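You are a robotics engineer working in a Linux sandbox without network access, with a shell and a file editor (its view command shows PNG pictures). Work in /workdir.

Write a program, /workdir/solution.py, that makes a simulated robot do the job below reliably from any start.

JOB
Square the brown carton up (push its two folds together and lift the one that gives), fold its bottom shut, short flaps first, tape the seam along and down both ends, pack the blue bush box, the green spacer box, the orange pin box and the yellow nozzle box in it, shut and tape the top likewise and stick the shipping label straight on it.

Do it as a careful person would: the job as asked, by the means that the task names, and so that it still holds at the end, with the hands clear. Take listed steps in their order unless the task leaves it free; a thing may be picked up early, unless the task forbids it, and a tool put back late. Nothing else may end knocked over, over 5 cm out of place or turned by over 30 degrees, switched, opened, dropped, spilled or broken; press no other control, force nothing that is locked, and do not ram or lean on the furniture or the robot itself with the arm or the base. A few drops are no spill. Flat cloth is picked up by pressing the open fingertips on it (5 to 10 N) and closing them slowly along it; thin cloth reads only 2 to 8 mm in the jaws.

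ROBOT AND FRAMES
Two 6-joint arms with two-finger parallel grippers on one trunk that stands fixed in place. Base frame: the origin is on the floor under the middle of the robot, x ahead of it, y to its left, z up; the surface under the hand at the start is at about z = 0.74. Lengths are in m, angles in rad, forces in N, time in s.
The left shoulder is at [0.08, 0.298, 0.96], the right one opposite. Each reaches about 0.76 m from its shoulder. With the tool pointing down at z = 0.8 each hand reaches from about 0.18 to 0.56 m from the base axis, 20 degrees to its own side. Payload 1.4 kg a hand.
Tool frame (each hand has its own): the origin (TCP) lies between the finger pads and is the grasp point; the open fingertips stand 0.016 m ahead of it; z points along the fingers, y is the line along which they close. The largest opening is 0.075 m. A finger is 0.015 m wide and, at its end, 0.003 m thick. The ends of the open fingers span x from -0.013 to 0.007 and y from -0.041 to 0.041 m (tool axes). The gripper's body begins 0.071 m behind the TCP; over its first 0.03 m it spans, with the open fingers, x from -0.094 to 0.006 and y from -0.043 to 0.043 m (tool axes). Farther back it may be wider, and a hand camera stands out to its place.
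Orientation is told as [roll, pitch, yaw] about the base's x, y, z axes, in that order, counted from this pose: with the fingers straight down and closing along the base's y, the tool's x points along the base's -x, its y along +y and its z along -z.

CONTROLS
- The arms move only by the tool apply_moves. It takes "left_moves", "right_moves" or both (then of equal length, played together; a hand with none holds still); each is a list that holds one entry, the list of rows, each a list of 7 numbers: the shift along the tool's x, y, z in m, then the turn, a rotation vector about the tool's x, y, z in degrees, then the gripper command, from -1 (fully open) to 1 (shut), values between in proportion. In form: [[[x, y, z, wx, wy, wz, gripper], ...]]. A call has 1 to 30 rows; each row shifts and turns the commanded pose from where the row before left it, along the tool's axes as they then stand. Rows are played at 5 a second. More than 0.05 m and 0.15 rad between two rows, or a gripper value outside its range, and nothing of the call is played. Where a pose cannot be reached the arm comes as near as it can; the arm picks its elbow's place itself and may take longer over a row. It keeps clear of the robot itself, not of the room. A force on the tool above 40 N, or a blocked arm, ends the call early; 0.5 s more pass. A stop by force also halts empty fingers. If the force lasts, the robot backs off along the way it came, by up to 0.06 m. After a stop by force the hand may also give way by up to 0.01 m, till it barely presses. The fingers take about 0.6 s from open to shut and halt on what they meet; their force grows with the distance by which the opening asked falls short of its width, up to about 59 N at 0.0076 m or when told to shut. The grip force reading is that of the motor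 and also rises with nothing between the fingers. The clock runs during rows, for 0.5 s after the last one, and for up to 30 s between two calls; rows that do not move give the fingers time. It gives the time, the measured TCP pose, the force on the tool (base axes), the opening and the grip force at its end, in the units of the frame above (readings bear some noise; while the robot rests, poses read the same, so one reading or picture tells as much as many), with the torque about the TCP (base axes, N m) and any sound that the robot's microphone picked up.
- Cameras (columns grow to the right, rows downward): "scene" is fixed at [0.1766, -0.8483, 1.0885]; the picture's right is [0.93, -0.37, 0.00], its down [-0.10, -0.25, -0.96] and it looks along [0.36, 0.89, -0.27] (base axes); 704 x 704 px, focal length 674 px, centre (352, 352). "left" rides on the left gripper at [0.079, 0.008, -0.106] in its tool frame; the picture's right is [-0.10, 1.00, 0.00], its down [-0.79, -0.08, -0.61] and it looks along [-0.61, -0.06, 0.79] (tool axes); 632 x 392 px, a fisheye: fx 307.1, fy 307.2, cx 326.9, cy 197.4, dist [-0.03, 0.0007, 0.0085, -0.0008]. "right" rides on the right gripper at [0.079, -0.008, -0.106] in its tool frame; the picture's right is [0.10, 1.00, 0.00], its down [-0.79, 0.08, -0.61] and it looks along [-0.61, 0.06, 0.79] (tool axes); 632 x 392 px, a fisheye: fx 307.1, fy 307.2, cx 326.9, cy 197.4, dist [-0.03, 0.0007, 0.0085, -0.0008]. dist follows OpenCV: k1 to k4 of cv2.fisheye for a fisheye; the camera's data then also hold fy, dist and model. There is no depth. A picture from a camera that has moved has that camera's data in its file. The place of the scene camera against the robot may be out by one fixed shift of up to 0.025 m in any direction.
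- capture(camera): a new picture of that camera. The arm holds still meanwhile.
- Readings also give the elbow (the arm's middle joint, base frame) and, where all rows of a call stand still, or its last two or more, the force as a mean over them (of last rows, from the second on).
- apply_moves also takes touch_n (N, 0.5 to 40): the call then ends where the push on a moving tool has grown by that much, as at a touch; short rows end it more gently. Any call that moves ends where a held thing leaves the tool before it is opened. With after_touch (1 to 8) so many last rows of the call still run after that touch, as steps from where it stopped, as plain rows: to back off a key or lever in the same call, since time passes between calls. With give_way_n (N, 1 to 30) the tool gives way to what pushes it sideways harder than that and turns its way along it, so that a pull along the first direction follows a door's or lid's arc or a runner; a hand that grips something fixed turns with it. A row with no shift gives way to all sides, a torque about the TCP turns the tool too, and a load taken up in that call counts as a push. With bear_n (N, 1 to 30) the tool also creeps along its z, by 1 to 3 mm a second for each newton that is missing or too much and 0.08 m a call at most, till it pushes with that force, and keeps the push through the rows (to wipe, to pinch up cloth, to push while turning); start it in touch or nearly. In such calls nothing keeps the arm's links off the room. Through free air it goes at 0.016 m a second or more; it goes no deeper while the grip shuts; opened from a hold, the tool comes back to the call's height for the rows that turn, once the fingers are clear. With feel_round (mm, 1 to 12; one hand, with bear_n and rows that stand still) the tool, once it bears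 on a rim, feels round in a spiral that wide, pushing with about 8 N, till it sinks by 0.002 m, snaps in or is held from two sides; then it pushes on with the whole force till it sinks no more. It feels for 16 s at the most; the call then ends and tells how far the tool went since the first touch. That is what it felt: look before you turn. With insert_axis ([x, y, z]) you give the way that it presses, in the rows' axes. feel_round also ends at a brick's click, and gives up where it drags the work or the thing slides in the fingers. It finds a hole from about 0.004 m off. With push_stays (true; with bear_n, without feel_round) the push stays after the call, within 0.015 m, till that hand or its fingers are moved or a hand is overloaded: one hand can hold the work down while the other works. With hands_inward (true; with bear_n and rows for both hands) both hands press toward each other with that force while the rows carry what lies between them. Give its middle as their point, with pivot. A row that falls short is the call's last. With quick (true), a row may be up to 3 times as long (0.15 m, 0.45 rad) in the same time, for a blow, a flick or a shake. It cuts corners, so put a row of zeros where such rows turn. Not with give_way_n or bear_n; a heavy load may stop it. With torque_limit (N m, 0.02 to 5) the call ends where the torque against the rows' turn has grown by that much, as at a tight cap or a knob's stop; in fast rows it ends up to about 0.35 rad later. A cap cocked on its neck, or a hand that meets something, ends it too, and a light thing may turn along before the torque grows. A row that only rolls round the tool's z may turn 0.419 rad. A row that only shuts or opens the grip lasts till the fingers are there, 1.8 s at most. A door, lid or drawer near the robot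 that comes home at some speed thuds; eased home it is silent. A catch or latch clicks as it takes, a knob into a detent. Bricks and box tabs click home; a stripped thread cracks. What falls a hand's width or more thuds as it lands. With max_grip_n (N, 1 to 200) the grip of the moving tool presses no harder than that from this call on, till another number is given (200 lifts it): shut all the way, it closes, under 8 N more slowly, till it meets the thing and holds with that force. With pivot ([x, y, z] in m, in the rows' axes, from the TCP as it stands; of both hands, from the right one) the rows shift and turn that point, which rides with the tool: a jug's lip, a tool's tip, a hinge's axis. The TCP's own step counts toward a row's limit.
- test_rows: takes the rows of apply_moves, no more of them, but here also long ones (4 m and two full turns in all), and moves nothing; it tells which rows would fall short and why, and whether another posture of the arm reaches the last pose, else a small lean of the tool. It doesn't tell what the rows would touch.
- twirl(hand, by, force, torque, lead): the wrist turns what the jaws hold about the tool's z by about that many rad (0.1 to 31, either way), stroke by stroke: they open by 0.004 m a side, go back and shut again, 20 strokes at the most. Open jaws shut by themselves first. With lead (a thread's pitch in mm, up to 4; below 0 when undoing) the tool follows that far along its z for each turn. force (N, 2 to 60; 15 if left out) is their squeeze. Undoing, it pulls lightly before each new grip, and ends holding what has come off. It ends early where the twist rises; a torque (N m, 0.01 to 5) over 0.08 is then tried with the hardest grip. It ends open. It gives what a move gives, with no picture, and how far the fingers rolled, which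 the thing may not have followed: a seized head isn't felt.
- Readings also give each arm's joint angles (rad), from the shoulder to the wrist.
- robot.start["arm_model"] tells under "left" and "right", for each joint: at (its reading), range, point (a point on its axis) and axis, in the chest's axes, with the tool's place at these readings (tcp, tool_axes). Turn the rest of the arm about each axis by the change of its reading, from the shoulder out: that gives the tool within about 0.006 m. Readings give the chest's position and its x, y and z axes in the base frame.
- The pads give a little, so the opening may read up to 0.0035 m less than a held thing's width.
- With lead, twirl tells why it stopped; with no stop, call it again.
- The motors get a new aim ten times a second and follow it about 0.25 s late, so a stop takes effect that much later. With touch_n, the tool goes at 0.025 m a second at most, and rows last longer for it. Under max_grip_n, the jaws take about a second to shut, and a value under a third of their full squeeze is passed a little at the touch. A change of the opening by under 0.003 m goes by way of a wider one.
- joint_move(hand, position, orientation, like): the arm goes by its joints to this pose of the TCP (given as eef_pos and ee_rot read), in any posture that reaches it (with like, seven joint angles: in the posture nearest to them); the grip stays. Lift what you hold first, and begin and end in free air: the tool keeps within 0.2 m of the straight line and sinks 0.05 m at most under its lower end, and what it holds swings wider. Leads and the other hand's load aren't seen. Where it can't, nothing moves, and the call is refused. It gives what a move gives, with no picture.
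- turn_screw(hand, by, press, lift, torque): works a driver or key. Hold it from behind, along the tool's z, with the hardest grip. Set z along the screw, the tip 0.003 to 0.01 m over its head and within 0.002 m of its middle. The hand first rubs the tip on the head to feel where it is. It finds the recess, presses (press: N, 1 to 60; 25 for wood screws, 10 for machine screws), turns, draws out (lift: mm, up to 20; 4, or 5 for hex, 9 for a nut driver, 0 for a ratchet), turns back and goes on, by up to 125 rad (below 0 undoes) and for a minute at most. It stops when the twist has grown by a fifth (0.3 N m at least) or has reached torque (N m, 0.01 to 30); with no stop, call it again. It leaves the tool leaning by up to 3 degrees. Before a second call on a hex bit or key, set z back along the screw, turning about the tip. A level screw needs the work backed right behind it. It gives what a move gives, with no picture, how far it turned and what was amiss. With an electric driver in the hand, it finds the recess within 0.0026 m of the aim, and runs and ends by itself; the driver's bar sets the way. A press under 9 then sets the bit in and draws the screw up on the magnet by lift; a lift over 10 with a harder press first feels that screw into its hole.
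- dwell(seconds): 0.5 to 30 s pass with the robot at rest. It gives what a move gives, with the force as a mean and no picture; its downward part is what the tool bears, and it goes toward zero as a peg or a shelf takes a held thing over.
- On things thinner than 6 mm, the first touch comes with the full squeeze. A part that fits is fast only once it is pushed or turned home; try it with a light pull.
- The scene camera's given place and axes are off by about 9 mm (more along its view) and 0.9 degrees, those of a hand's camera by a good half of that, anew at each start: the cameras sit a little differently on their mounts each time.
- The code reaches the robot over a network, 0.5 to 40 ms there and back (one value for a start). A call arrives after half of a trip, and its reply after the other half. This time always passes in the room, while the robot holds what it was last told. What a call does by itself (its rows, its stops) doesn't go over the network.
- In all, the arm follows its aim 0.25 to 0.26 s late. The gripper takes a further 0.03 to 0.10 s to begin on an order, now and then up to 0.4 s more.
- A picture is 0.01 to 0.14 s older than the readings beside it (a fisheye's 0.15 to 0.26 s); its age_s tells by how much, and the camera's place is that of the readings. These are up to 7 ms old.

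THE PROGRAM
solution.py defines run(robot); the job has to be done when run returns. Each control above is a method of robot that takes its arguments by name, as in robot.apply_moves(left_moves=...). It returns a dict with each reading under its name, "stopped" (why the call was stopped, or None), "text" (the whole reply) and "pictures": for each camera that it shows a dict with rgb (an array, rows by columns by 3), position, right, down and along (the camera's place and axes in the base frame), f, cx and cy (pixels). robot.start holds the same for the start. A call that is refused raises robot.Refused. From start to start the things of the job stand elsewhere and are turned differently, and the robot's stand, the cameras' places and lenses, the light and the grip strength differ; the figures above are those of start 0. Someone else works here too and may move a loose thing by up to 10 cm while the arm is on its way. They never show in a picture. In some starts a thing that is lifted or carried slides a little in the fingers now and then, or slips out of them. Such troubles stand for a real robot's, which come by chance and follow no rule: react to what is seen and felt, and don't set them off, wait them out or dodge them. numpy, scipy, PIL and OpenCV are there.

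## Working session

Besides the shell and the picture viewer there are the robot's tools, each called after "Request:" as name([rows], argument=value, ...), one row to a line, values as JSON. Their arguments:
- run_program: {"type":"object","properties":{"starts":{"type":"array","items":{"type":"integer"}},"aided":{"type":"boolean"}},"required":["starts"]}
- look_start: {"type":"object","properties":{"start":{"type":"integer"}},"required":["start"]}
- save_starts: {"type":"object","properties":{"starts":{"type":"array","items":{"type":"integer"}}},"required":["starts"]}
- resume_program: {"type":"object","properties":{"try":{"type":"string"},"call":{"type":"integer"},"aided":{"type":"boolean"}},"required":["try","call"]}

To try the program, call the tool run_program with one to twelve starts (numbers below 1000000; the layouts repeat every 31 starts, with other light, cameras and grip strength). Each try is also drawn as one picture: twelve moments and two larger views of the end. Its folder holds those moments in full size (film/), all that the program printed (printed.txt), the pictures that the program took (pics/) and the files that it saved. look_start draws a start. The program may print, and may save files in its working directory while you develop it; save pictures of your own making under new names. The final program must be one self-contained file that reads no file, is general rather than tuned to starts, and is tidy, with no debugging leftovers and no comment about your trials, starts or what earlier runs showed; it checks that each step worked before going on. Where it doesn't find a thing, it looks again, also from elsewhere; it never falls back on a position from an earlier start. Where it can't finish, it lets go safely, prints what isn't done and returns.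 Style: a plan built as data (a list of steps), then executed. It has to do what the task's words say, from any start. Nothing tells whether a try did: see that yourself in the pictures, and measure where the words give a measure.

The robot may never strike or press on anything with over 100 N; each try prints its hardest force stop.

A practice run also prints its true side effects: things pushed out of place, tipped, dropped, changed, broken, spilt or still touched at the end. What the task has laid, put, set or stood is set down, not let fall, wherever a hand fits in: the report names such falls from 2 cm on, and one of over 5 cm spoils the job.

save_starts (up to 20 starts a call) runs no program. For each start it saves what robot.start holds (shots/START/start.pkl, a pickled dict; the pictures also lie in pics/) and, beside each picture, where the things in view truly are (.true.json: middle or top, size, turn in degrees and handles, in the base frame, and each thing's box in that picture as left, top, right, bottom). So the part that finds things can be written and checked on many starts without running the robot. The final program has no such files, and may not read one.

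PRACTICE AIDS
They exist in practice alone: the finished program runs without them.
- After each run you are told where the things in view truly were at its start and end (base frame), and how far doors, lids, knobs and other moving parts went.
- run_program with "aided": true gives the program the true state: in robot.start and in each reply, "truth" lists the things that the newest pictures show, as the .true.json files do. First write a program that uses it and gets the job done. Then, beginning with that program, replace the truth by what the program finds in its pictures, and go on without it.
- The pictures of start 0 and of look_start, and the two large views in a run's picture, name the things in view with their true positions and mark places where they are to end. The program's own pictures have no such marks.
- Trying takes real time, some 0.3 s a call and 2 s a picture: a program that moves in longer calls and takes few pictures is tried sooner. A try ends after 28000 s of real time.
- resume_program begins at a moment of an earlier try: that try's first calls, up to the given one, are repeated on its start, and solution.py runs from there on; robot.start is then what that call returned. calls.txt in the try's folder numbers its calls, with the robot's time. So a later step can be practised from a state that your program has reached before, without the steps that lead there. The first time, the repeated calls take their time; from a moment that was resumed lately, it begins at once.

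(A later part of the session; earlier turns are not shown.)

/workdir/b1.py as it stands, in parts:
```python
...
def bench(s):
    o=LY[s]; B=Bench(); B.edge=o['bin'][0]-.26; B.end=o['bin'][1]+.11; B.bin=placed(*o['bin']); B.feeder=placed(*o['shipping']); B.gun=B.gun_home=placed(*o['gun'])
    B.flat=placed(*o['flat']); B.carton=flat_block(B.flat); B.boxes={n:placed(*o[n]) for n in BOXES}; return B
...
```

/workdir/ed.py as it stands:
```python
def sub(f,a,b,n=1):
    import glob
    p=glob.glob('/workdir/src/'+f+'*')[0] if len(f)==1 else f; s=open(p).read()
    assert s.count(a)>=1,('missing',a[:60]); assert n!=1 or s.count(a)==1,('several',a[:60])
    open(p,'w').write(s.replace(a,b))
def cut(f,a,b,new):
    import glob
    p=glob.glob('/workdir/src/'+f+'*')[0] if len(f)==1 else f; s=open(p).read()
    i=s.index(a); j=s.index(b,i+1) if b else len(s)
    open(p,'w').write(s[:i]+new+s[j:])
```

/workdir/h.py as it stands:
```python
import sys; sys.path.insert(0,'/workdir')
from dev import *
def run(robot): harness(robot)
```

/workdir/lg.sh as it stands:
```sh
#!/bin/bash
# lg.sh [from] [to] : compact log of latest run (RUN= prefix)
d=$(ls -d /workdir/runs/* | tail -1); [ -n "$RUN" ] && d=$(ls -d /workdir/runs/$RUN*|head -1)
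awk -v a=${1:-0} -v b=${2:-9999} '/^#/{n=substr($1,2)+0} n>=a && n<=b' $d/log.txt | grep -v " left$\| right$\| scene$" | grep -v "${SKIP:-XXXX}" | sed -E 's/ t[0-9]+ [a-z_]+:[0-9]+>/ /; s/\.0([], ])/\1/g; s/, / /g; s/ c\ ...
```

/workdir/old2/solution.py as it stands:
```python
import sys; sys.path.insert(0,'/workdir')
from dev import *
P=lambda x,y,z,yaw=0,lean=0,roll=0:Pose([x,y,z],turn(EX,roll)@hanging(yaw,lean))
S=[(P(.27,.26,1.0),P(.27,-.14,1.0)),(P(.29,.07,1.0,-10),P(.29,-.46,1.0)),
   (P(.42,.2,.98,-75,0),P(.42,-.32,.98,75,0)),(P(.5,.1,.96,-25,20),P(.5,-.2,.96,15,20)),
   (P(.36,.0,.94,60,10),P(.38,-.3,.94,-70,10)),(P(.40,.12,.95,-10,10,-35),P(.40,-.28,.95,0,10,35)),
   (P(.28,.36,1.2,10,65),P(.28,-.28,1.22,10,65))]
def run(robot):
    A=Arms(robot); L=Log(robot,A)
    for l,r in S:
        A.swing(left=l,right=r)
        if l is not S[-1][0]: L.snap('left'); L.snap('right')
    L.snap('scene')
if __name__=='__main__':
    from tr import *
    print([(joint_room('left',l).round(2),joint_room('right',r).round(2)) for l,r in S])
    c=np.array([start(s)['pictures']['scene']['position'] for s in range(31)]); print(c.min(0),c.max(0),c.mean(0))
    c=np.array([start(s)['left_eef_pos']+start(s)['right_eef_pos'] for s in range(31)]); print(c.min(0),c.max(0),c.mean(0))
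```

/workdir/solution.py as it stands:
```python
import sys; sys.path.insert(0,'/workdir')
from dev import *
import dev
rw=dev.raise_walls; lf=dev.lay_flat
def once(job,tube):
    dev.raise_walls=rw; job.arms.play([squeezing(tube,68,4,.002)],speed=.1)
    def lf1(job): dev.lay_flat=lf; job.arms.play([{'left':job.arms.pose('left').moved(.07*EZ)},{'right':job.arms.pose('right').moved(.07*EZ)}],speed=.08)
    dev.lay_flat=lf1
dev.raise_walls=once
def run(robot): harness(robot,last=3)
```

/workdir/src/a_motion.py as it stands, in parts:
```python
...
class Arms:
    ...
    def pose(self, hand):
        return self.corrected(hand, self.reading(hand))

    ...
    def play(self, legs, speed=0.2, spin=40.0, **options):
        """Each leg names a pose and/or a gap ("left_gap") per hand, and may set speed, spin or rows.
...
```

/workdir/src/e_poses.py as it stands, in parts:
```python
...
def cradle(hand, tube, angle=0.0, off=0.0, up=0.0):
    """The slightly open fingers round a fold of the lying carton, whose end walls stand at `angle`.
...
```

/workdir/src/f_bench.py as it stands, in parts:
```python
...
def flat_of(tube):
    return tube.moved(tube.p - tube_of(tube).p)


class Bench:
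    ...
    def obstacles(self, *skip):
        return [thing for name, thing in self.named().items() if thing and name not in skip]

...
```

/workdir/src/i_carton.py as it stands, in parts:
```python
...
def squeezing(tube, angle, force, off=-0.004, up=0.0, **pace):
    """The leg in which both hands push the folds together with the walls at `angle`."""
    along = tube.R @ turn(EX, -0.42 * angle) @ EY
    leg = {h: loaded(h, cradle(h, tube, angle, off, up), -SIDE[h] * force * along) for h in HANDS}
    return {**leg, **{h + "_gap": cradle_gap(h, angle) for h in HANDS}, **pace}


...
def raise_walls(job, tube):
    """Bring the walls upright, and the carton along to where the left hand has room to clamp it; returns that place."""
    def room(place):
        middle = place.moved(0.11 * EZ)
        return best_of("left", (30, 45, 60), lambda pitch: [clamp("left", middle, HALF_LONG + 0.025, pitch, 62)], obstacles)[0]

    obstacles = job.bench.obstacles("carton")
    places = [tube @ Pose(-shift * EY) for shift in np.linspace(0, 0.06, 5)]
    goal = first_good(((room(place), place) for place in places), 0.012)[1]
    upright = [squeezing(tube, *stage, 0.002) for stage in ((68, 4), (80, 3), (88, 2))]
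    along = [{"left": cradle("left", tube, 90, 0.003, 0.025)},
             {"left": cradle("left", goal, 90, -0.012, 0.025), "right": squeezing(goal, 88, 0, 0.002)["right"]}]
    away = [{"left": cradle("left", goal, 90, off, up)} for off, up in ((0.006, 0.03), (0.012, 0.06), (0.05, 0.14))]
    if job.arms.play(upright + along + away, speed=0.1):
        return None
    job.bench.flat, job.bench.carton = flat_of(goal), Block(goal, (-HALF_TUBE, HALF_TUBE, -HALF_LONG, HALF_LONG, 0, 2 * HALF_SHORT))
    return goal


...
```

```bash
cd /workdir && W=200 ./lg.sh 55 100 | grep -v "^   fit.*a0.[345]" | head -50
```

```text
#55 :78 |l [414 -23 813] F[-4 3 0] w26 c[408 -144 742] t0 in[363 -141 828] y-93 rw=2
#56 :78 |r [393 -427 816] F[-4 2 1] w26 c[408 -144 742] t0 in[363 -141 828] y-93 rw=2
   fit card [416 -221] [-1 2] a0.82 n300
   fit card [416 -221] [-1 2] a0.82 n304
#60 :161 |l [412 -27 777] F[-1 9 11] w1.9 |r [400 -354 893] F[2 -8 0] w32.4 c[410 -136 742] t0 in[366 -133 829] y-93 rw=46
#61 :6 |l [412 -22 779] F[3 13 17] w2 |r [401 -328 910] F[2 -11 4] w32.4 c[411 -136 742] t0 in[366 -134 828] y-93 rw=58
#62 lf1:7 |l [413 -22 847] F[0 -1 0] w1.9 |r [401 -327 981] F[-2 0 -2] w32 c[412 -79 742] t0 in[368 -76 828] y-93 rw=10
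   fit card [443 -149] [-0 2] a0.60 n329
   fit card [420 -157] [-1 9] a0.86 n314
   fit card [419 -155] [-1 9] a0.81 n317
   fit card [419 -155] [-1 9] a0.87 n322
   fit card [419 -155] [-1 9] a0.87 n312
   fit card [419 -154] [-1 9] a0.86 n320
#66 :78 |l [414 48 812] F[-3 2 0] w25.9 c[412 -79 742] t0 in[368 -76 828] y-93 rw=10
#67 :78 |r [398 -363 837] F[-1 1 1] w26 c[412 -79 742] t0 in[368 -76 828] y-93 rw=10
   fit card [419 -155] [-1 9] a0.91 n291
   fit card [419 -155] [-1 9] a0.93 n278
   fit card [419 -155] [-1 9] a0.92 n288
   fit card [419 -155] [-1 9] a0.90 n288
#71 :161 |l [414 34 781] F[2 10 17] w2.1 |r [404 -294 889] F[3 -10 -1] w32.4 c[414 -68 744] t1 in[369 -63 831] y-93 rw=42
#72 :181 |l [411 50 788] F[-1 5 6] w1.9 |r [408 -244 914] F[-3 -5 7] w32 c[413 -66 742] t0 in[368 -65 828] y-92 rw=66stopped in row 7 (left hand): the force on the tool passed its limit at 44 N (the r
#73 :190 |l [412 32 766] F[3 0 10] w14 |r [398 -344 767] F[3 -3 8] w14.1 c[412 -59 742] t0 in[367 -57 828] y-92 rw=2
#74 :191 |l [414 29 828] F[-2 1 -1] w14.3 |r [398 -332 835] F[2 0 -2] w14.1 c[412 -59 742] t0 in[367 -57 828] y-92 rw=2
   fit card [418 -136] [-1 2] a0.80 n343
   fit card [418 -136] [-1 2] a0.78 n356
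#78 :78 |l [390 -27 819] F[-4 4 0] c[412 -59 742] t0 in[367 -57 828] y-92 rw=2
#79 :78 |r [378 -248 824] F[2 0 0] c[412 -59 742] t0 in[367 -57 828] y-92 rw=2
   fit card [418 -136] [-1 2] a0.78 n402
   fit card [418 -136] [-1 2] a0.80 n400
#83 :140 |l [381 -95 837] F[-1 3 -1] |r [372 -318 840] F[1 0 -1] c[406 -110 742] t0 in[362 -109 828] y-91 rw=2
   fit card [413 -185] [0 2] a0.84 n413
   fit card [413 -185] [0 2] a0.83 n419
#87 :78 |l [383 -76 822] F[3 -3 0] c[406 -110 742] t0 in[362 -109 828] y-91 rw=2
#88 :78 |r [376 -299 822] F[0 0 1] c[406 -110 742] t0 in[362 -109 828] y-91 rw=2
   fit card [416 -185] [0 2] a0.81 n407
   fit card [416 -185] [0 2] a0.82 n405
#92 :140 |l [380 -96 839] F[0 -2 -2] |r [372 -315 839] F[0 0 -2] c[405 -115 742] t0 in[360 -114 828] y-91 rw=2
   fit card [412 -190] [0 2] a0.84 n409
   fit card [412 -190] [0 2] a0.84 n407
#96 :78 |l [404 9 808] F[3 -3 0] w26 c[405 -115 742] t0 in[360 -114 828] y-91 rw=2
#97 :78 |r [396 -386 811] F[-1 1 0] w26 c[405 -115 742] t0 in[360 -114 828] y-91 rw=2
   fit card [415 -192] [1 2] a0.79 n310
   fit card [415 -192] [1 2] a0.82 n299
```

```bash
cd /workdir && cat > e.py <<'E'
from ed import *
cut('i','    upright = [squeezing','    job.bench.flat, job.bench.carton = flat_of(goal)','''    for stage in ((60, 6, 0.002), (70, 5, 0.002), (80, 4, 0.002), (88, 2, 0.002)):
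        # The left fingertip may have ridden up the wall, where it would jam if it were forced down.
        ridden = (arms.pose("left") @ TIP)[2] - TABLE - 0.004
        if arms.play([{**squeezing(tube, *stage), "left": squeezing(tube, *stage, ridden)["left"]}], speed=0.06):
            return None
    along = [{"left": cradle("left", tube, 90, 0.006, 0.03)},
             {"left": cradle("left", goal, 90, -0.012, 0.03), "right": cradle("right", goal, 88, 0.002)}]
    away = [{"left": cradle("left", goal, 90, off, up)} for off, up in ((0.006, 0.035), (0.012, 0.06), (0.05, 0.14))]
    if arms.play(along + away, speed=0.1):
        return None
''')
sub('i','''    obstacles = job.bench.obstacles("carton")
    places = [tube''','''    arms, obstacles = job.arms, job.bench.obstacles("carton")
    places = [tube''')
E
python3 e.py; cp h.py solution.py
```

```text
(no output)
```

Request:
run_program(starts=[35,37,46,53,55,36,45,57], aided=true)

```text
start 35: the program ran to its end; ended at 938 s after 578 calls; force stops 0; side effects: none; picture: runs/083_start35/film.png
truly, at the start (base frame, m): brown carton middle [0.457, -0.218, 0.742], turned -89.0 degrees; blue bush box middle [0.305, -0.02, 0.759], turned 168.0 degrees; brown carton inside top [0.413, -0.219, 0.828], turned -89.0 degrees; green spacer box middle [0.352, 0.167, 0.757], turned -174.0 degrees; orange pin box middle [0.481, 0.016, 0.755], turned 68.0 degrees; yellow nozzle box middle [0.494, 0.125, 0.758], turned 55.0 degrees; shipping label middle [0.612, 0.031, 0.815], turned -120.0 degrees; brown carton left bottom flap middle [0.367, -0.185, 0.749], turned to 0.0 degrees (shut 90.0, open 0.0); brown carton front bottom flap middle [0.363, -0.22, 0.742], turned to 0.0 degrees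 (shut 90.0, open 0.0); brown carton left wall middle [0.457, -0.183, 0.749], turned to 2.0 degrees (shut 90.0, open 0.0); brown carton back bottom flap middle [0.367, -0.39, 0.752], turned to 0.0 degrees (shut 90.0, open 0.0); brown carton left top flap middle [0.547, -0.182, 0.749], turned to 0.0 degrees (shut 90.0, open 0.0); brown carton front top flap middle [0.551, -0.217, 0.742], turned to 0.0 degrees (shut 90.0, open 0.0); brown carton back wall middle [0.46, -0.388, 0.752], turned to 178.0 degrees (shut 90.0, open 0.0); brown carton right bottom flap middle [0.371, -0.425, 0.745], turned to -0.0 degrees (shut 90.0, open 0.0); notes bin middle [0.52, 0.265, 0.802], turned -90.0 degrees
truly, at the end (base frame, m): brown carton middle [0.354, -0.191, 0.792], turned 151.0 degrees; shipping label middle [0.384, -0.14, 0.845], turned -121.0 degrees; brown carton front top flap middle [0.375, -0.153, 0.843], turned to 90.1 degrees (shut 90.0, open 0.0); brown carton left top flap middle [0.463, -0.154, 0.839], turned to 89.9 degrees (shut 90.0, open 0.0); brown carton right top flap middle [0.326, -0.075, 0.835], turned to 95.0 degrees (shut 90.0, open 0.0); brown carton back top flap middle [0.414, -0.075, 0.843], turned to 90.0 degrees (shut 90.0, open 0.0); brown carton front bottom flap middle [0.375, -0.153, 0.742], turned to 90.0 degrees (shut 90.0, open 0.0); notes bin middle [0.52, 0.265, 0.802], turned -90.0 degrees; brown carton right wall middle [0.288, -0.054, 0.792], turned to 88.4 degrees (shut 90.0, open 0.0); brown carton left wall middle [0.501, -0.174, 0.792], turned to 88.4 degrees (shut 90.0, open 0.0); brown carton back wall middle [0.435, -0.037, 0.792], turned to 91.6 degrees (shut 90.0, open 0.0); red tape gun middle [0.487, -0.577, 0.769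], turned 4.0 degrees
truly, parts that move: brown carton left bottom flap turns from 90 (shut) to 0 (open) degrees: 0 at the start, 0 to 155 on the way, 89.7 at the end; brown carton front bottom flap turns from 90 (shut) to 0 (open) degrees: 0 at the start, -2.2 to 90.3 on the way, 90 at the end; brown carton left wall turns from 90 (shut) to 0 (open) degrees: 2 at the start, 2 to 127.5 on the way, 88.4 at the end; brown carton back bottom flap turns from 90 (shut) to 0 (open) degrees: 0 at the start, -2.1 to 90.3 on the way, 90.1 at the end; brown carton left top flap turns from 90 (shut) to 0 (open) degrees: 0 at the start, -0.1 to 100.2 on the way, 89.9 at the end; brown carton front top flap turns from 90 (shut) to 0 (open) degrees: 0 at the start, -1 to 90.3 on the way, 90.1 at the end; brown carton back wall turns from 90 (shut) to 0 (open) degrees: 178 at the start, 52.5 to 178 on the way, 91.6 at the end; brown carton right bottom flap turns from 90 (shut) to 0 (open) degrees: -0 at the start, -0 to 100.4 on the way, 89.7 at the end
0#21 1#42 2#71 3#91 4#102 5#197 6#280 7#317 8#328 9#345 10#362 11#379 12#396 13#461 14#535 15#545 16#573 17#578 DONE 578 [384 -140 845] [-1 -20 5] [76 114 0] y-1.9 t0 [0.845, 0.846] tip [-326 336 159] w75.0

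start 37: the program ran to its end; ended at 1579 s after 1066 calls; force stops 0; side effects: none; picture: runs/083_start37/film.png
truly, at the start (base frame, m): brown carton middle [0.362, -0.198, 0.742], turned -80.0 degrees; blue bush box middle [0.356, -0.008, 0.759], turned 14.0 degrees; brown carton inside top [0.319, -0.206, 0.828], turned -80.0 degrees; green spacer box middle [0.387, 0.125, 0.757], turned 90.0 degrees; orange pin box middle [0.429, -0.006, 0.755], turned 5.0 degrees; yellow nozzle box middle [0.496, 0.128, 0.758], turned -3.0 degrees; shipping label middle [0.613, -0.021, 0.815], turned -63.0 degrees; brown carton front bottom flap middle [0.27, -0.214, 0.742], turned to 0.0 degrees (shut 90.0, open 0.0); brown carton left bottom flap middle [0.268, -0.179, 0.749], turned to 0.0 degrees (shut 90.0, open 0.0); brown carton left wall middle [0.356, -0.163, 0.749], turned to 2.0 degrees (shut 90.0, open 0.0); brown carton back bottom flap middle [0.3, -0.382, 0.752], turned to 0.0 degrees (shut 90.0, open 0.0); brown carton back wall middle [0.392, -0.365, 0.752], turned to 178.0 degrees (shut 90.0, open 0.0); brown carton left top flap middle [0.445, -0.147, 0.749], turned to 0.0 degrees (shut 90.0, open 0.0); brown carton front top flap middle [0.455, -0.181, 0.742], turned to 0.0 degrees (shut 90.0, open 0.0); brown carton right bottom flap middle [0.31, -0.415, 0.745], turned to -0.0 degrees (shut 90.0, open 0.0); brown carton right wall middle [0.399, -0.4, 0.745], turned to 2.0 degrees (shut 90.0, open 0.0)
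truly, at the end (base frame, m): brown carton middle [0.383, -0.263, 0.792], turned 156.0 degrees; shipping label middle [0.613, -0.021, 0.815], turned -63.0 degrees; brown carton back top flap middle [0.441, -0.146, 0.843], turned to 90.3 degrees (shut 90.0, open 0.0); brown carton back wall middle [0.459, -0.107, 0.792], turned to 88.2 degrees (shut 90.0, open 0.0); label feeder middle [0.636, -0.009, 0.777], turned -63.0 degrees; brown carton left top flap middle [0.493, -0.216, 0.839], turned to 90.0 degrees (shut 90.0, open 0.0); brown carton back bottom flap middle [0.441, -0.146, 0.742], turned to 90.0 degrees (shut 90.0, open 0.0); brown carton right top flap middle [0.348, -0.154, 0.833], turned to 97.5 degrees (shut 90.0, open 0.0); brown carton front top flap middle [0.4, -0.223, 0.843], turned to 90.2 degrees (shut 90.0, open 0.0); brown carton left wall middle [0.532, -0.235, 0.792], turned to 91.8 degrees (shut 90.0, open 0.0); red tape gun middle [0.513, -0.563, 0.769], turned 2.0 degrees; brown carton right wall middle [0.31, -0.134, 0.792], turned to 91.8 degrees (shut 90.0, open 0.0); brown carton front bottom flap middle [0.4, -0.223, 0.742], turned to 90.0 degrees (shut 90.0, open 0.0); notes bin middle [0.52, 0.267, 0.802], turned -90.0 degrees; carton leaflet middle [0.817, -0.372, 0.873], turned -82.0 degrees; samples bin middle [0.86, 0.16, 0.802], turned 0.0 degrees
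truly, parts that move: brown carton front bottom flap turns from 90 (shut) to 0 (open) degrees: 0 at the start, -1.6 to 90.3 on the way, 90 at the end; brown carton left bottom flap turns from 90 (shut) to 0 (open) degrees: 0 at the start, 0 to 154.8 on the way, 89.7 at the end; brown carton left wall turns from 90 (shut) to 0 (open) degrees: 2 at the start, 2 to 128.6 on the way, 91.8 at the end; brown carton back bottom flap turns from 90 (shut) to 0 (open) degrees: 0 at the start, -3 to 90.3 on the way, 90 at the end; brown carton back wall turns from 90 (shut) to 0 (open) degrees: 178 at the start, 51.4 to 178 on the way, 88.2 at the end; brown carton left top flap turns from 90 (shut) to 0 (open) degrees: 0 at the start, 0 to 97.7 on the way, 90 at the end; brown carton front top flap turns from 90 (shut) to 0 (open) degrees: 0 at the start, -1 to 90.3 on the way, 90.2 at the end; brown carton right bottom flap turns from 90 (shut) to 0 (open) degrees: -0 at the start, -0 to 98.1 on the way, 89.7 at the end
0#21 1#62 2#91 3#111 4#132 5#257 6#510 7#547 8#558 9#575 10#592 11#609 12#626 13#721 14#965 15#975 FAILED 16 #1066 the label cannot be taken

start 46: the program ran to its end; ended at 1120 s after 678 calls; force stops 1, the hardest at 40 N; side effects: none; picture: runs/083_start46/film.png
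truly, at the start (base frame, m): blue bush box middle [0.354, -0.008, 0.759], turned -120.0 degrees; brown carton inside top [0.388, -0.197, 0.828], turned -103.0 degrees; green spacer box middle [0.332, 0.185, 0.757], turned 149.0 degrees; orange pin box middle [0.475, -0.022, 0.755], turned -163.0 degrees; yellow nozzle box middle [0.459, 0.117, 0.758], turned -89.0 degrees; shipping label middle [0.633, 0.049, 0.815], turned -123.0 degrees; brown carton left bottom flap middle [0.351, -0.153, 0.749], turned to 0.0 degrees (shut 90.0, open 0.0); brown carton front bottom flap middle [0.34, -0.186, 0.742], turned to 0.0 degrees (shut 90.0, open 0.0); brown carton left wall middle [0.439, -0.173, 0.749], turned to 2.0 degrees (shut 90.0, open 0.0); brown carton back bottom flap middle [0.302, -0.352, 0.752], turned to 0.0 degrees (shut 90.0, open 0.0); brown carton left top flap middle [0.527, -0.193, 0.749], turned to 0.0 degrees (shut 90.0, open 0.0); brown carton front top flap middle [0.523, -0.228, 0.742], turned to 0.0 degrees (shut 90.0, open 0.0); brown carton back wall middle [0.393, -0.373, 0.752], turned to 178.0 degrees (shut 90.0, open 0.0); brown carton right bottom flap middle [0.298, -0.387, 0.745], turned to -0.0 degrees (shut 90.0, open 0.0); brown carton right wall middle [0.385, -0.407, 0.745], turned to 2.0 degrees (shut 90.0, open 0.0); brown carton back top flap middle [0.485, -0.394, 0.752], turned to 0.0 degrees (shut 90.0, open 0.0)
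truly, at the end (base frame, m): brown carton middle [0.352, -0.191, 0.792], turned 151.0 degrees; shipping label middle [0.39, -0.141, 0.845], turned -121.0 degrees; brown carton front top flap middle [0.373, -0.153, 0.843], turned to 90.2 degrees (shut 90.0, open 0.0); brown carton right top flap middle [0.327, -0.079, 0.835], turned to 96.1 degrees (shut 90.0, open 0.0); brown carton left top flap middle [0.466, -0.153, 0.839], turned to 89.9 degrees (shut 90.0, open 0.0); notes bin middle [0.521, 0.265, 0.802], turned -90.0 degrees; brown carton back top flap middle [0.42, -0.079, 0.843], turned to 90.1 degrees (shut 90.0, open 0.0); brown carton front bottom flap middle [0.373, -0.153, 0.742], turned to 90.0 degrees (shut 90.0, open 0.0); brown carton right wall middle [0.291, -0.056, 0.792], turned to 91.6 degrees (shut 90.0, open 0.0); brown carton left wall middle [0.503, -0.176, 0.792], turned to 91.6 degrees (shut 90.0, open 0.0); brown carton back wall middle [0.441, -0.042, 0.792], turned to 88.4 degrees (shut 90.0, open 0.0); red tape gun middle [0.457, -0.605, 0.769], turned 18.0 degrees
truly, parts that move: brown carton left bottom flap turns from 90 (shut) to 0 (open) degrees: 0 at the start, -2.6 to 153.1 on the way, 89.7 at the end; brown carton front bottom flap turns from 90 (shut) to 0 (open) degrees: 0 at the start, -1.4 to 90.3 on the way, 90 at the end; brown carton left wall turns from 90 (shut) to 0 (open) degrees: 2 at the start, 2 to 126.6 on the way, 91.6 at the end; brown carton back bottom flap turns from 90 (shut) to 0 (open) degrees: 0 at the start, -2.5 to 90.3 on the way, 90 at the end; brown carton left top flap turns from 90 (shut) to 0 (open) degrees: 0 at the start, -0.3 to 102.1 on the way, 89.9 at the end; brown carton front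 top flap turns from 90 (shut) to 0 (open) degrees: 0 at the start, -0.8 to 90.3 on the way, 90.2 at the end; brown carton back wall turns from 90 (shut) to 0 (open) degrees: 178 at the start, 53.4 to 178 on the way, 88.4 at the end; brown carton right bottom flap turns from 90 (shut) to 0 (open) degrees: -0 at the start, -8.5 to 100.9 on the way, 89.7 at the end
0#21 1#42 2#71 3#91 4#112   NOTE #151 t271 is_blocked:114><genexpr>:114 stopped in row 2 (left hand): the held thing left the tool; the commanded pose is now the measured one
  NOTE #164 t286 <genexpr>:165>fold_short_flaps:89 left hand out of reach, approached as far as the arm can: row 1 (row 1: the arm would meet the other arm; short by 0.013 m and 0.0 right hand out of reach, approached as far as the arm can: row 1 (row 1: the arm would meet the other arm; short by 0.008 m and 0.
  NOTE #165 t288 run:3>fold_flaps:167 left hand out of reach, approached as far as the arm can: row 3 (row 3: the arm would meet the other arm; short by 0.014 m and 0.0 right hand out of reach, approached as far as the arm can: row 3 (row 3: the arm would meet the other arm; short by 0.009 m and 0.
  NOTE #175 t312 go_and_see:111>travel:78 right hand out of reach, approached as far as the arm can: row 6 (row 6: joint 4 at its end (1 is at the shoulder); short by 0.009
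5#297   NOTE #346 t561 lay_strip:150>roll_tape:126 the right forearm leant on something, up to 4 N
6#372 7#410 8#421   NOTE #425 t744 pack:37>take_box:54 stopped in row 4 (left hand): the force on the tool passed its limit at 40 N (the readings are from after the stop); the commanded
9#446   NOTE #452 t782 pack:37>take_box:57 stopped in row 3 (left hand): the held thing left the tool; the commanded pose is now the measured one
10#470 11#487 12#504 13#569 14#644 15#645 16#673 17#678 DONE 678 [390 -141 845] [-1 -28 5] [76 114 0] y-2.4 t0 [0.844, 0.845] tip [-326 329 160] w74.8

start 53: the program ran to its end; ended at 985 s after 609 calls; force stops 0; side effects: none; picture: runs/083_start53/film.png
truly, at the start (base frame, m): blue bush box middle [0.431, 0.242, 0.759], turned 151.0 degrees; brown carton inside top [0.432, -0.206, 0.828], turned -79.0 degrees; green spacer box middle [0.573, 0.008, 0.757], turned 175.0 degrees; orange pin box middle [0.557, 0.134, 0.755], turned 170.0 degrees; yellow nozzle box middle [0.737, -0.049, 0.758], turned 84.0 degrees; shipping label middle [0.726, 0.076, 0.815], turned -96.0 degrees; brown carton left bottom flap middle [0.381, -0.18, 0.749], turned to 0.0 degrees (shut 90.0, open 0.0); brown carton front bottom flap middle [0.384, -0.215, 0.742], turned to 0.0 degrees (shut 90.0, open 0.0); brown carton left wall middle [0.469, -0.163, 0.749], turned to 2.0 degrees (shut 90.0, open 0.0); brown carton back bottom flap middle [0.415, -0.382, 0.752], turned to 0.0 degrees (shut 90.0, open 0.0); brown carton right bottom flap middle [0.426, -0.416, 0.745], turned to -0.0 degrees (shut 90.0, open 0.0); brown carton back wall middle [0.508, -0.365, 0.752], turned to 178.0 degrees (shut 90.0, open 0.0); brown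 carton left top flap middle [0.558, -0.146, 0.749], turned to 0.0 degrees (shut 90.0, open 0.0); brown carton front top flap middle [0.568, -0.18, 0.742], turned to 0.0 degrees (shut 90.0, open 0.0); brown carton right wall middle [0.514, -0.399, 0.745], turned to 2.0 degrees (shut 90.0, open 0.0); brown carton back top flap middle [0.6, -0.347, 0.752], turned to 0.0 degrees (shut 90.0, open 0.0)
truly, at the end (base frame, m): brown carton middle [0.433, -0.161, 0.792], turned 153.0 degrees; shipping label middle [0.455, -0.105, 0.845], turned -120.0 degrees; brown carton front top flap middle [0.452, -0.123, 0.843], turned to 90.2 degrees (shut 90.0, open 0.0); brown carton right top flap middle [0.4, -0.046, 0.837], turned to 92.9 degrees (shut 90.0, open 0.0); brown carton left top flap middle [0.54, -0.119, 0.839], turned to 89.9 degrees (shut 90.0, open 0.0); brown carton right wall middle [0.361, -0.028, 0.792], turned to 88.4 degrees (shut 90.0, open 0.0); brown carton front bottom flap middle [0.452, -0.123, 0.742], turned to 90.0 degrees (shut 90.0, open 0.0); brown carton back top flap middle [0.488, -0.043, 0.843], turned to 90.1 degrees (shut 90.0, open 0.0); notes bin middle [0.62, 0.265, 0.802], turned -90.0 degrees; brown carton left wall middle [0.579, -0.137, 0.792], turned to 88.4 degrees (shut 90.0, open 0.0)
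truly, parts that move: brown carton left bottom flap turns from 90 (shut) to 0 (open) degrees: 0 at the start, -0.8 to 151.1 on the way, 89.7 at the end; brown carton front bottom flap turns from 90 (shut) to 0 (open) degrees: 0 at the start, -1.6 to 90.3 on the way, 90 at the end; brown carton left wall turns from 90 (shut) to 0 (open) degrees: 2 at the start, 2 to 127.7 on the way, 88.4 at the end; brown carton back bottom flap turns from 90 (shut) to 0 (open) degrees: 0 at the start, -0.4 to 90.3 on the way, 90 at the end; brown carton right bottom flap turns from 90 (shut) to 0 (open) degrees: -0 at the start, -0 to 99.3 on the way, 89.7 at the end; brown carton back wall turns from 90 (shut) to 0 (open) degrees: 178 at the start, 52.3 to 178 on the way, 91.6 at the end; brown carton left top flap turns from 90 (shut) to 0 (open) degrees: 0 at the start, 0 to 99.5 on the way, 89.9 at the end; brown carton front top flap turns from 90 (shut) to 0 (open) degrees: 0 at the start, -1.4 to 90.3 on the way, 90.2 at the end
0#27 1#68 2#97 3#115 4#126 5#220 6#303 7#347 8#358 9#375 10#392 11#409 12#426 13#491 14#566 15#576 16#604 17#609 DONE 609 [455 -105 845] [1 -24 5] [76 114 0] y-2.2 t0 [0.845, 0.846] tip [-361 277 157] w74.4

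start 55: the program ran to its end; ended at 474 s after 285 calls; force stops 0; side effects: none; picture: runs/083_start55/film.png
truly, at the start (base frame, m): brown carton middle [0.501, -0.229, 0.742], turned -68.0 degrees; blue bush box middle [0.439, 0.017, 0.759], turned 77.0 degrees; brown carton inside top [0.46, -0.245, 0.828], turned -68.0 degrees; green spacer box middle [0.442, 0.179, 0.757], turned 103.0 degrees; orange pin box middle [0.72, -0.058, 0.755], turned -64.0 degrees; yellow nozzle box middle [0.561, -0.009, 0.758], turned -81.0 degrees; shipping label middle [0.744, 0.086, 0.815], turned -119.0 degrees; brown carton left bottom flap middle [0.405, -0.229, 0.749], turned to 0.0 degrees (shut 90.0, open 0.0); brown carton front bottom flap middle [0.414, -0.263, 0.742], turned to 0.0 degrees (shut 90.0, open 0.0); brown carton left wall middle [0.488, -0.196, 0.749], turned to 2.0 degrees (shut 90.0, open 0.0); brown carton back bottom flap middle [0.477, -0.421, 0.752], turned to 0.0 degrees (shut 90.0, open 0.0); brown carton left top flap middle [0.572, -0.163, 0.749], turned to 0.0 degrees (shut 90.0, open 0.0); brown carton front top flap middle [0.588, -0.194, 0.742], turned to 0.0 degrees (shut 90.0, open 0.0); brown carton back wall middle [0.564, -0.386, 0.752], turned to 178.0 degrees (shut 90.0, open 0.0); brown carton right bottom flap middle [0.494, -0.452, 0.745], turned to -0.0 degrees (shut 90.0, open 0.0); brown carton right wall middle [0.577, -0.419, 0.745], turned to 2.0 degrees (shut 90.0, open 0.0)
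truly, at the end (base frame, m): brown carton middle [0.31, -0.16, 0.871], turned -92.0 degrees; blue bush box middle [0.414, 0.334, 0.759], turned 90.0 degrees; green spacer box middle [0.442, 0.179, 0.757], turned 103.0 degrees; orange pin box middle [0.483, 0.117, 0.755], turned -89.0 degrees; yellow nozzle box middle [0.414, 0.261, 0.758], turned -90.0 degrees; shipping label middle [0.744, 0.086, 0.815], turned -119.0 degrees; brown carton left bottom flap middle [0.395, -0.079, 0.947], turned to 52.9 degrees (shut 90.0, open 0.0); brown carton front bottom flap middle [0.306, -0.16, 0.965], turned to -1.3 degrees (shut 90.0, open 0.0); brown carton left wall middle [0.4, -0.045, 0.874], turned to 87.2 degrees (shut 90.0, open 0.0); brown carton back bottom flap middle [0.481, -0.174, 0.97], turned to -1.2 degrees (shut 90.0, open 0.0); brown carton right bottom flap middle [0.391, -0.268, 0.958], turned to 29.5 degrees (shut 90.0, open 0.0); brown carton back wall middle [0.483, -0.174, 0.877], turned to 92.8 degrees (shut 90.0, open 0.0); brown carton left top flap middle [0.403, -0.046, 0.784], turned to 1.7 degrees (shut 90.0, open 0.0); notes bin middle [0.62, 0.265, 0.802], turned -90.0 degrees; brown carton front top flap middle [0.313, -0.16, 0.777], turned to 0.5 degrees (shut 90.0, open 0.0); brown carton right wall middle [0.392, -0.289, 0.874], turned to 87.2 degrees (shut 90.0, open 0.0)
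truly, parts that move: brown carton left bottom flap turns from 90 (shut) to 0 (open) degrees: 0 at the start, 0 to 102.7 on the way, 52.9 at the end; brown carton front bottom flap turns from 90 (shut) to 0 (open) degrees: 0 at the start, -1.3 to 0.9 on the way, -1.3 at the end; brown carton left wall turns from 90 (shut) to 0 (open) degrees: 2 at the start, 2 to 128.1 on the way, 87.2 at the end; brown carton back bottom flap turns from 90 (shut) to 0 (open) degrees: 0 at the start, -2.5 to 1.2 on the way, -1.2 at the end; brown carton left top flap turns from 90 (shut) to 0 (open) degrees: 0 at the start, 0 to 1.7 on the way, 1.7 at the end; brown carton front top flap turns from 90 (shut) to 0 (open) degrees: 0 at the start, 0 to 1.6 on the way, 0.5 at the end; brown carton back wall turns from 90 (shut) to 0 (open) degrees: 178 at the start, 51.9 to 178 on the way, 92.8 at the end; brown carton right bottom flap turns from 90 (shut) to 0 (open) degrees: -0 at the start, -0 to 73.8 on the way, 29.5 at the end
0#27 1#68 2#106 3#125 4#146   NOTE #267 t430 run:3>fold_flaps:167 left hand out of reach, approached as far as the arm can: row 1 (row 1: the arm can't take that pose from this posture; short by 0
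FAILED 5 #285 the carton does not stand as it should

start 36: the program ran to its end; ended at 654 s after 378 calls; force stops 0; side effects: none; picture: runs/083_start36/film.png
truly, at the start (base frame, m): brown carton middle [0.5, -0.195, 0.742], turned -90.0 degrees; blue bush box middle [0.452, -0.017, 0.759], turned -3.0 degrees; brown carton inside top [0.455, -0.195, 0.828], turned -90.0 degrees; green spacer box middle [0.413, 0.096, 0.757], turned 31.0 degrees; orange pin box middle [0.572, 0.027, 0.755], turned 97.0 degrees; yellow nozzle box middle [0.515, 0.095, 0.758], turned -87.0 degrees; shipping label middle [0.67, 0.055, 0.815], turned -90.0 degrees; brown carton front bottom flap middle [0.406, -0.195, 0.742], turned to 0.0 degrees (shut 90.0, open 0.0); brown carton left bottom flap middle [0.41, -0.16, 0.749], turned to 0.0 degrees (shut 90.0, open 0.0); brown carton back bottom flap middle [0.406, -0.365, 0.752], turned to 0.0 degrees (shut 90.0, open 0.0); brown carton left wall middle [0.5, -0.16, 0.749], turned to 2.0 degrees (shut 90.0, open 0.0); brown carton right bottom flap middle [0.41, -0.4, 0.745], turned to -0.0 degrees (shut 90.0, open 0.0); brown carton back wall middle [0.5, -0.365, 0.752], turned to 178.0 degrees (shut 90.0, open 0.0); brown carton right wall middle [0.5, -0.4, 0.745], turned to 2.0 degrees (shut 90.0, open 0.0); brown carton left top flap middle [0.59, -0.16, 0.749], turned to 0.0 degrees (shut 90.0, open 0.0); brown carton front top flap middle [0.594, -0.195, 0.742], turned to 0.0 degrees (shut 90.0, open 0.0)
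truly, at the end (base frame, m): brown carton middle [0.375, -0.193, 0.792], turned 152.0 degrees; blue bush box middle [0.449, -0.172, 0.766], turned 62.0 degrees; green spacer box middle [0.488, -0.114, 0.764], turned 61.0 degrees; orange pin box middle [0.403, 0.204, 0.755], turned 87.0 degrees; yellow nozzle box middle [0.515, 0.095, 0.758], turned -87.0 degrees; shipping label middle [0.67, 0.055, 0.815], turned -90.0 degrees; brown carton right top flap middle [0.31, -0.06, 0.882], turned to 1.2 degrees (shut 90.0, open 0.0); brown carton back top flap middle [0.459, -0.04, 0.886], turned to -0.3 degrees (shut 90.0, open 0.0); brown carton front top flap middle [0.375, -0.193, 0.886], turned to -0.2 degrees (shut 90.0, open 0.0); brown carton right wall middle [0.309, -0.059, 0.792], turned to 90.8 degrees (shut 90.0, open 0.0); brown carton back wall middle [0.459, -0.04, 0.792], turned to 89.2 degrees (shut 90.0, open 0.0); brown carton right bottom flap middle [0.347, -0.08, 0.745], turned to 89.8 degrees (shut 90.0, open 0.0); brown carton left top flap middle [0.524, -0.174, 0.882], turned to 0.0 degrees (shut 90.0, open 0.0); brown carton back bottom flap middle [0.438, -0.079, 0.742], turned to 90.0 degrees (shut 90.0, open 0.0); brown carton front bottom flap middle [0.395, -0.154, 0.742], turned to 90.1 degrees (shut 90.0, open 0.0); brown carton left wall middle [0.524, -0.174, 0.792], turned to 90.8 degrees (shut 90.0, open 0.0)
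truly, parts that move: brown carton front bottom flap turns from 90 (shut) to 0 (open) degrees: 0 at the start, -7 to 90.3 on the way, 90.1 at the end; brown carton left bottom flap turns from 90 (shut) to 0 (open) degrees: 0 at the start, -0.7 to 153.8 on the way, 89.8 at the end; brown carton back bottom flap turns from 90 (shut) to 0 (open) degrees: 0 at the start, -3.7 to 90.3 on the way, 90 at the end; brown carton left wall turns from 90 (shut) to 0 (open) degrees: 2 at the start, 2 to 128 on the way, 90.8 at the end; brown carton right bottom flap turns from 90 (shut) to 0 (open) degrees: -0 at the start, -0 to 99.7 on the way, 89.8 at the end; brown carton back wall turns from 90 (shut) to 0 (open) degrees: 178 at the start, 52 to 178 on the way, 89.2 at the end; brown carton right wall turns from 90 (shut) to 0 (open) degrees: 2 at the start, 2 to 128 on the way, 90.8 at the end; brown carton left top flap turns from 90 (shut) to 0 (open) degrees: 0 at the start, 0 to 0 on the way, 0 at the end
0#21 1#42 2#71 3#90 4#101 5#193 6#276 7#313 8#324 9#341 10#358   NOTE #365 t629 pack:38>travel:78 heard: thud stopped in row 16 (left hand): the held thing left the tool; the commanded pose is now the measured one
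FAILED 11 #378 the orange box has slipped out and is not to be seen

start 45: the program ran to its end; ended at 947 s after 585 calls; force stops 0; side effects: none; picture: runs/083_start45/film.png
truly, at the start (base frame, m): brown carton middle [0.426, -0.139, 0.742], turned -89.0 degrees; blue bush box middle [0.473, 0.153, 0.759], turned -14.0 degrees; brown carton inside top [0.382, -0.14, 0.828], turned -89.0 degrees; green spacer box middle [0.35, 0.15, 0.757], turned -68.0 degrees; orange pin box middle [0.386, 0.06, 0.755], turned 106.0 degrees; yellow nozzle box middle [0.675, -0.017, 0.758], turned -102.0 degrees; shipping label middle [0.635, 0.121, 0.815], turned -62.0 degrees; brown carton front bottom flap middle [0.333, -0.14, 0.742], turned to 0.0 degrees (shut 90.0, open 0.0); brown carton back bottom flap middle [0.335, -0.31, 0.752], turned to 0.0 degrees (shut 90.0, open 0.0); brown carton left bottom flap middle [0.336, -0.105, 0.749], turned to 0.0 degrees (shut 90.0, open 0.0); brown carton back wall middle [0.429, -0.309, 0.752], turned to 178.0 degrees (shut 90.0, open 0.0); brown carton right bottom flap middle [0.34, -0.345, 0.745], turned to -0.0 degrees (shut 90.0, open 0.0); brown carton left wall middle [0.426, -0.104, 0.749], turned to 2.0 degrees (shut 90.0, open 0.0); brown carton right wall middle [0.429, -0.344, 0.745], turned to 2.0 degrees (shut 90.0, open 0.0); brown carton front top flap middle [0.52, -0.137, 0.742], turned to 0.0 degrees (shut 90.0, open 0.0); brown carton back top flap middle [0.523, -0.307, 0.752], turned to 0.0 degrees (shut 90.0, open 0.0)
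truly, at the end (base frame, m): brown carton middle [0.38, -0.191, 0.792], turned 156.0 degrees; shipping label middle [0.407, -0.142, 0.845], turned -115.0 degrees; brown carton front top flap middle [0.398, -0.151, 0.843], turned to 90.2 degrees (shut 90.0, open 0.0); brown carton right top flap middle [0.346, -0.082, 0.836], turned to 94.4 degrees (shut 90.0, open 0.0); brown carton left top flap middle [0.491, -0.143, 0.839], turned to 89.9 degrees (shut 90.0, open 0.0); brown carton back top flap middle [0.439, -0.074, 0.843], turned to 90.1 degrees (shut 90.0, open 0.0); brown carton right wall middle [0.307, -0.063, 0.792], turned to 91.9 degrees (shut 90.0, open 0.0); notes bin middle [0.52, 0.315, 0.802], turned -90.0 degrees; brown carton left wall middle [0.529, -0.162, 0.792], turned to 91.9 degrees (shut 90.0, open 0.0); red tape gun middle [0.48, -0.55, 0.769], turned 3.0 degrees; brown carton back bottom flap middle [0.439, -0.074, 0.742], turned to 90.0 degrees (shut 90.0, open 0.0); brown carton back wall middle [0.456, -0.034, 0.792], turned to 88.1 degrees (shut 90.0, open 0.0)
truly, parts that move: brown carton front bottom flap turns from 90 (shut) to 0 (open) degrees: 0 at the start, -1.7 to 90.3 on the way, 90 at the end; brown carton back bottom flap turns from 90 (shut) to 0 (open) degrees: 0 at the start, -0.7 to 90.3 on the way, 90 at the end; brown carton left bottom flap turns from 90 (shut) to 0 (open) degrees: 0 at the start, -0.2 to 150.8 on the way, 89.7 at the end; brown carton back wall turns from 90 (shut) to 0 (open) degrees: 178 at the start, 50.7 to 178 on the way, 88.1 at the end; brown carton right bottom flap turns from 90 (shut) to 0 (open) degrees: -0 at the start, -0 to 96.8 on the way, 89.7 at the end; brown carton left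 wall turns from 90 (shut) to 0 (open) degrees: 2 at the start, 2 to 129.3 on the way, 91.9 at the end; brown carton right wall turns from 90 (shut) to 0 (open) degrees: 2 at the start, 2 to 129.3 on the way, 91.9 at the end; brown carton front top flap turns from 90 (shut) to 0 (open) degrees: 0 at the start, -2.4 to 90.3 on the way, 90.2 at the end
0#21 1#33 2#62 3#82 4#103 5#196 6#279 7#317 8#318 9#336 10#353 11#370   NOTE #377 t633 pack:38>travel:78 stopped in row 9 (left hand): the held thing left the tool; the commanded pose is now the measured one
12#403 13#468 14#542 15#552 16#580 17#585 DONE 585 [407 -142 845] [7 -16 5] [76 114 0] y0.5 t0 [0.845, 0.845] tip [-316 351 167] w74.9

start 57: the program ran to its end; ended at 486 s after 341 calls; force stops 0; side effects: none; picture: runs/083_start57/film.png
truly, at the start (base frame, m): brown carton middle [0.48, -0.205, 0.742], turned -75.0 degrees; blue bush box middle [0.457, 0.002, 0.759], turned 176.0 degrees; brown carton inside top [0.437, -0.217, 0.828], turned -75.0 degrees; green spacer box middle [0.43, 0.169, 0.757], turned -56.0 degrees; orange pin box middle [0.633, -0.02, 0.755], turned 93.0 degrees; yellow nozzle box middle [0.604, 0.108, 0.758], turned 130.0 degrees; shipping label middle [0.746, 0.049, 0.815], turned -97.0 degrees; brown carton left bottom flap middle [0.384, -0.194, 0.749], turned to 0.0 degrees (shut 90.0, open 0.0); brown carton front bottom flap middle [0.389, -0.229, 0.742], turned to 0.0 degrees (shut 90.0, open 0.0); brown carton left wall middle [0.471, -0.171, 0.749], turned to 2.0 degrees (shut 90.0, open 0.0); brown carton back bottom flap middle [0.433, -0.394, 0.752], turned to 0.0 degrees (shut 90.0, open 0.0); brown carton left top flap middle [0.558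, -0.148, 0.749], turned to 0.0 degrees (shut 90.0, open 0.0); brown carton front top flap middle [0.57, -0.181, 0.742], turned to 0.0 degrees (shut 90.0, open 0.0); brown carton back wall middle [0.524, -0.369, 0.752], turned to 178.0 degrees (shut 90.0, open 0.0); brown carton right bottom flap middle [0.446, -0.426, 0.745], turned to -0.0 degrees (shut 90.0, open 0.0); brown carton back top flap middle [0.614, -0.345, 0.752], turned to 0.0 degrees (shut 90.0, open 0.0)
truly, at the end (base frame, m): brown carton middle [0.518, -0.198, 0.876], turned -26.0 degrees; blue bush box middle [0.422, 0.335, 0.759], turned -91.0 degrees; brown carton inside top [0.555, -0.12, 0.921], turned -26.0 degrees; green spacer box middle [0.43, 0.169, 0.757], turned -56.0 degrees; orange pin box middle [0.419, 0.259, 0.755], turned 89.0 degrees; yellow nozzle box middle [0.508, 0.122, 0.758], turned 89.0 degrees; shipping label middle [0.746, 0.049, 0.815], turned -97.0 degrees; brown carton left bottom flap middle [0.451, -0.07, 0.966], turned to 3.2 degrees (shut 90.0, open 0.0); brown carton front bottom flap middle [0.517, -0.199, 0.97], turned to -1.1 degrees (shut 90.0, open 0.0); brown carton back bottom flap middle [0.6, -0.046, 0.97], turned to 0.7 degrees (shut 90.0, open 0.0); brown carton left wall middle [0.449, -0.069, 0.876], turned to 87.2 degrees (shut 90.0, open 0.0); brown carton right bottom flap middle [0.648, -0.163, 0.959], turned to 33.7 degrees (shut 90.0, open 0.0); brown carton back wall middle [0.6, -0.045, 0.876], turned to 92.8 degrees (shut 90.0, open 0.0); brown carton right wall middle [0.669, -0.175, 0.876], turned to 87.2 degrees (shut 90.0, open 0.0); brown carton left top flap middle [0.448, -0.068, 0.787], turned to -1.2 degrees (shut 90.0, open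 0.0); brown carton front top flap middle [0.519, -0.196, 0.783], turned to 3.3 degrees (shut 90.0, open 0.0)
truly, parts that move: brown carton left bottom flap turns from 90 (shut) to 0 (open) degrees: 0 at the start, -2.8 to 14.7 on the way, 3.2 at the end; brown carton front bottom flap turns from 90 (shut) to 0 (open) degrees: 0 at the start, -1.4 to 2.7 on the way, -1.1 at the end; brown carton left wall turns from 90 (shut) to 0 (open) degrees: 2 at the start, 2 to 129 on the way, 87.2 at the end; brown carton back bottom flap turns from 90 (shut) to 0 (open) degrees: 0 at the start, -1.9 to 3.8 on the way, 0.7 at the end; brown carton left top flap turns from 90 (shut) to 0 (open) degrees: 0 at the start, -1.4 to 0 on the way, -1.2 at the end; brown carton front top flap turns from 90 (shut) to 0 (open) degrees: 0 at the start, 0 to 11 on the way, 3.3 at the end; brown carton back wall turns from 90 (shut) to 0 (open) degrees: 178 at the start, 51 to 178 on the way, 92.8 at the end; brown carton right bottom flap turns from 90 (shut) to 0 (open) degrees: -0 at the start, -4.9 to 65.8 on the way, 33.7 at the end
0#21 1#52 2#81 3#100 4#121   NOTE #201 t340 is_blocked:114><genexpr>:114 stopped in row 2 (left hand): the held thing left the tool; the commanded pose is now the measured one
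FAILED 5 #341 the flaps do not fold
```

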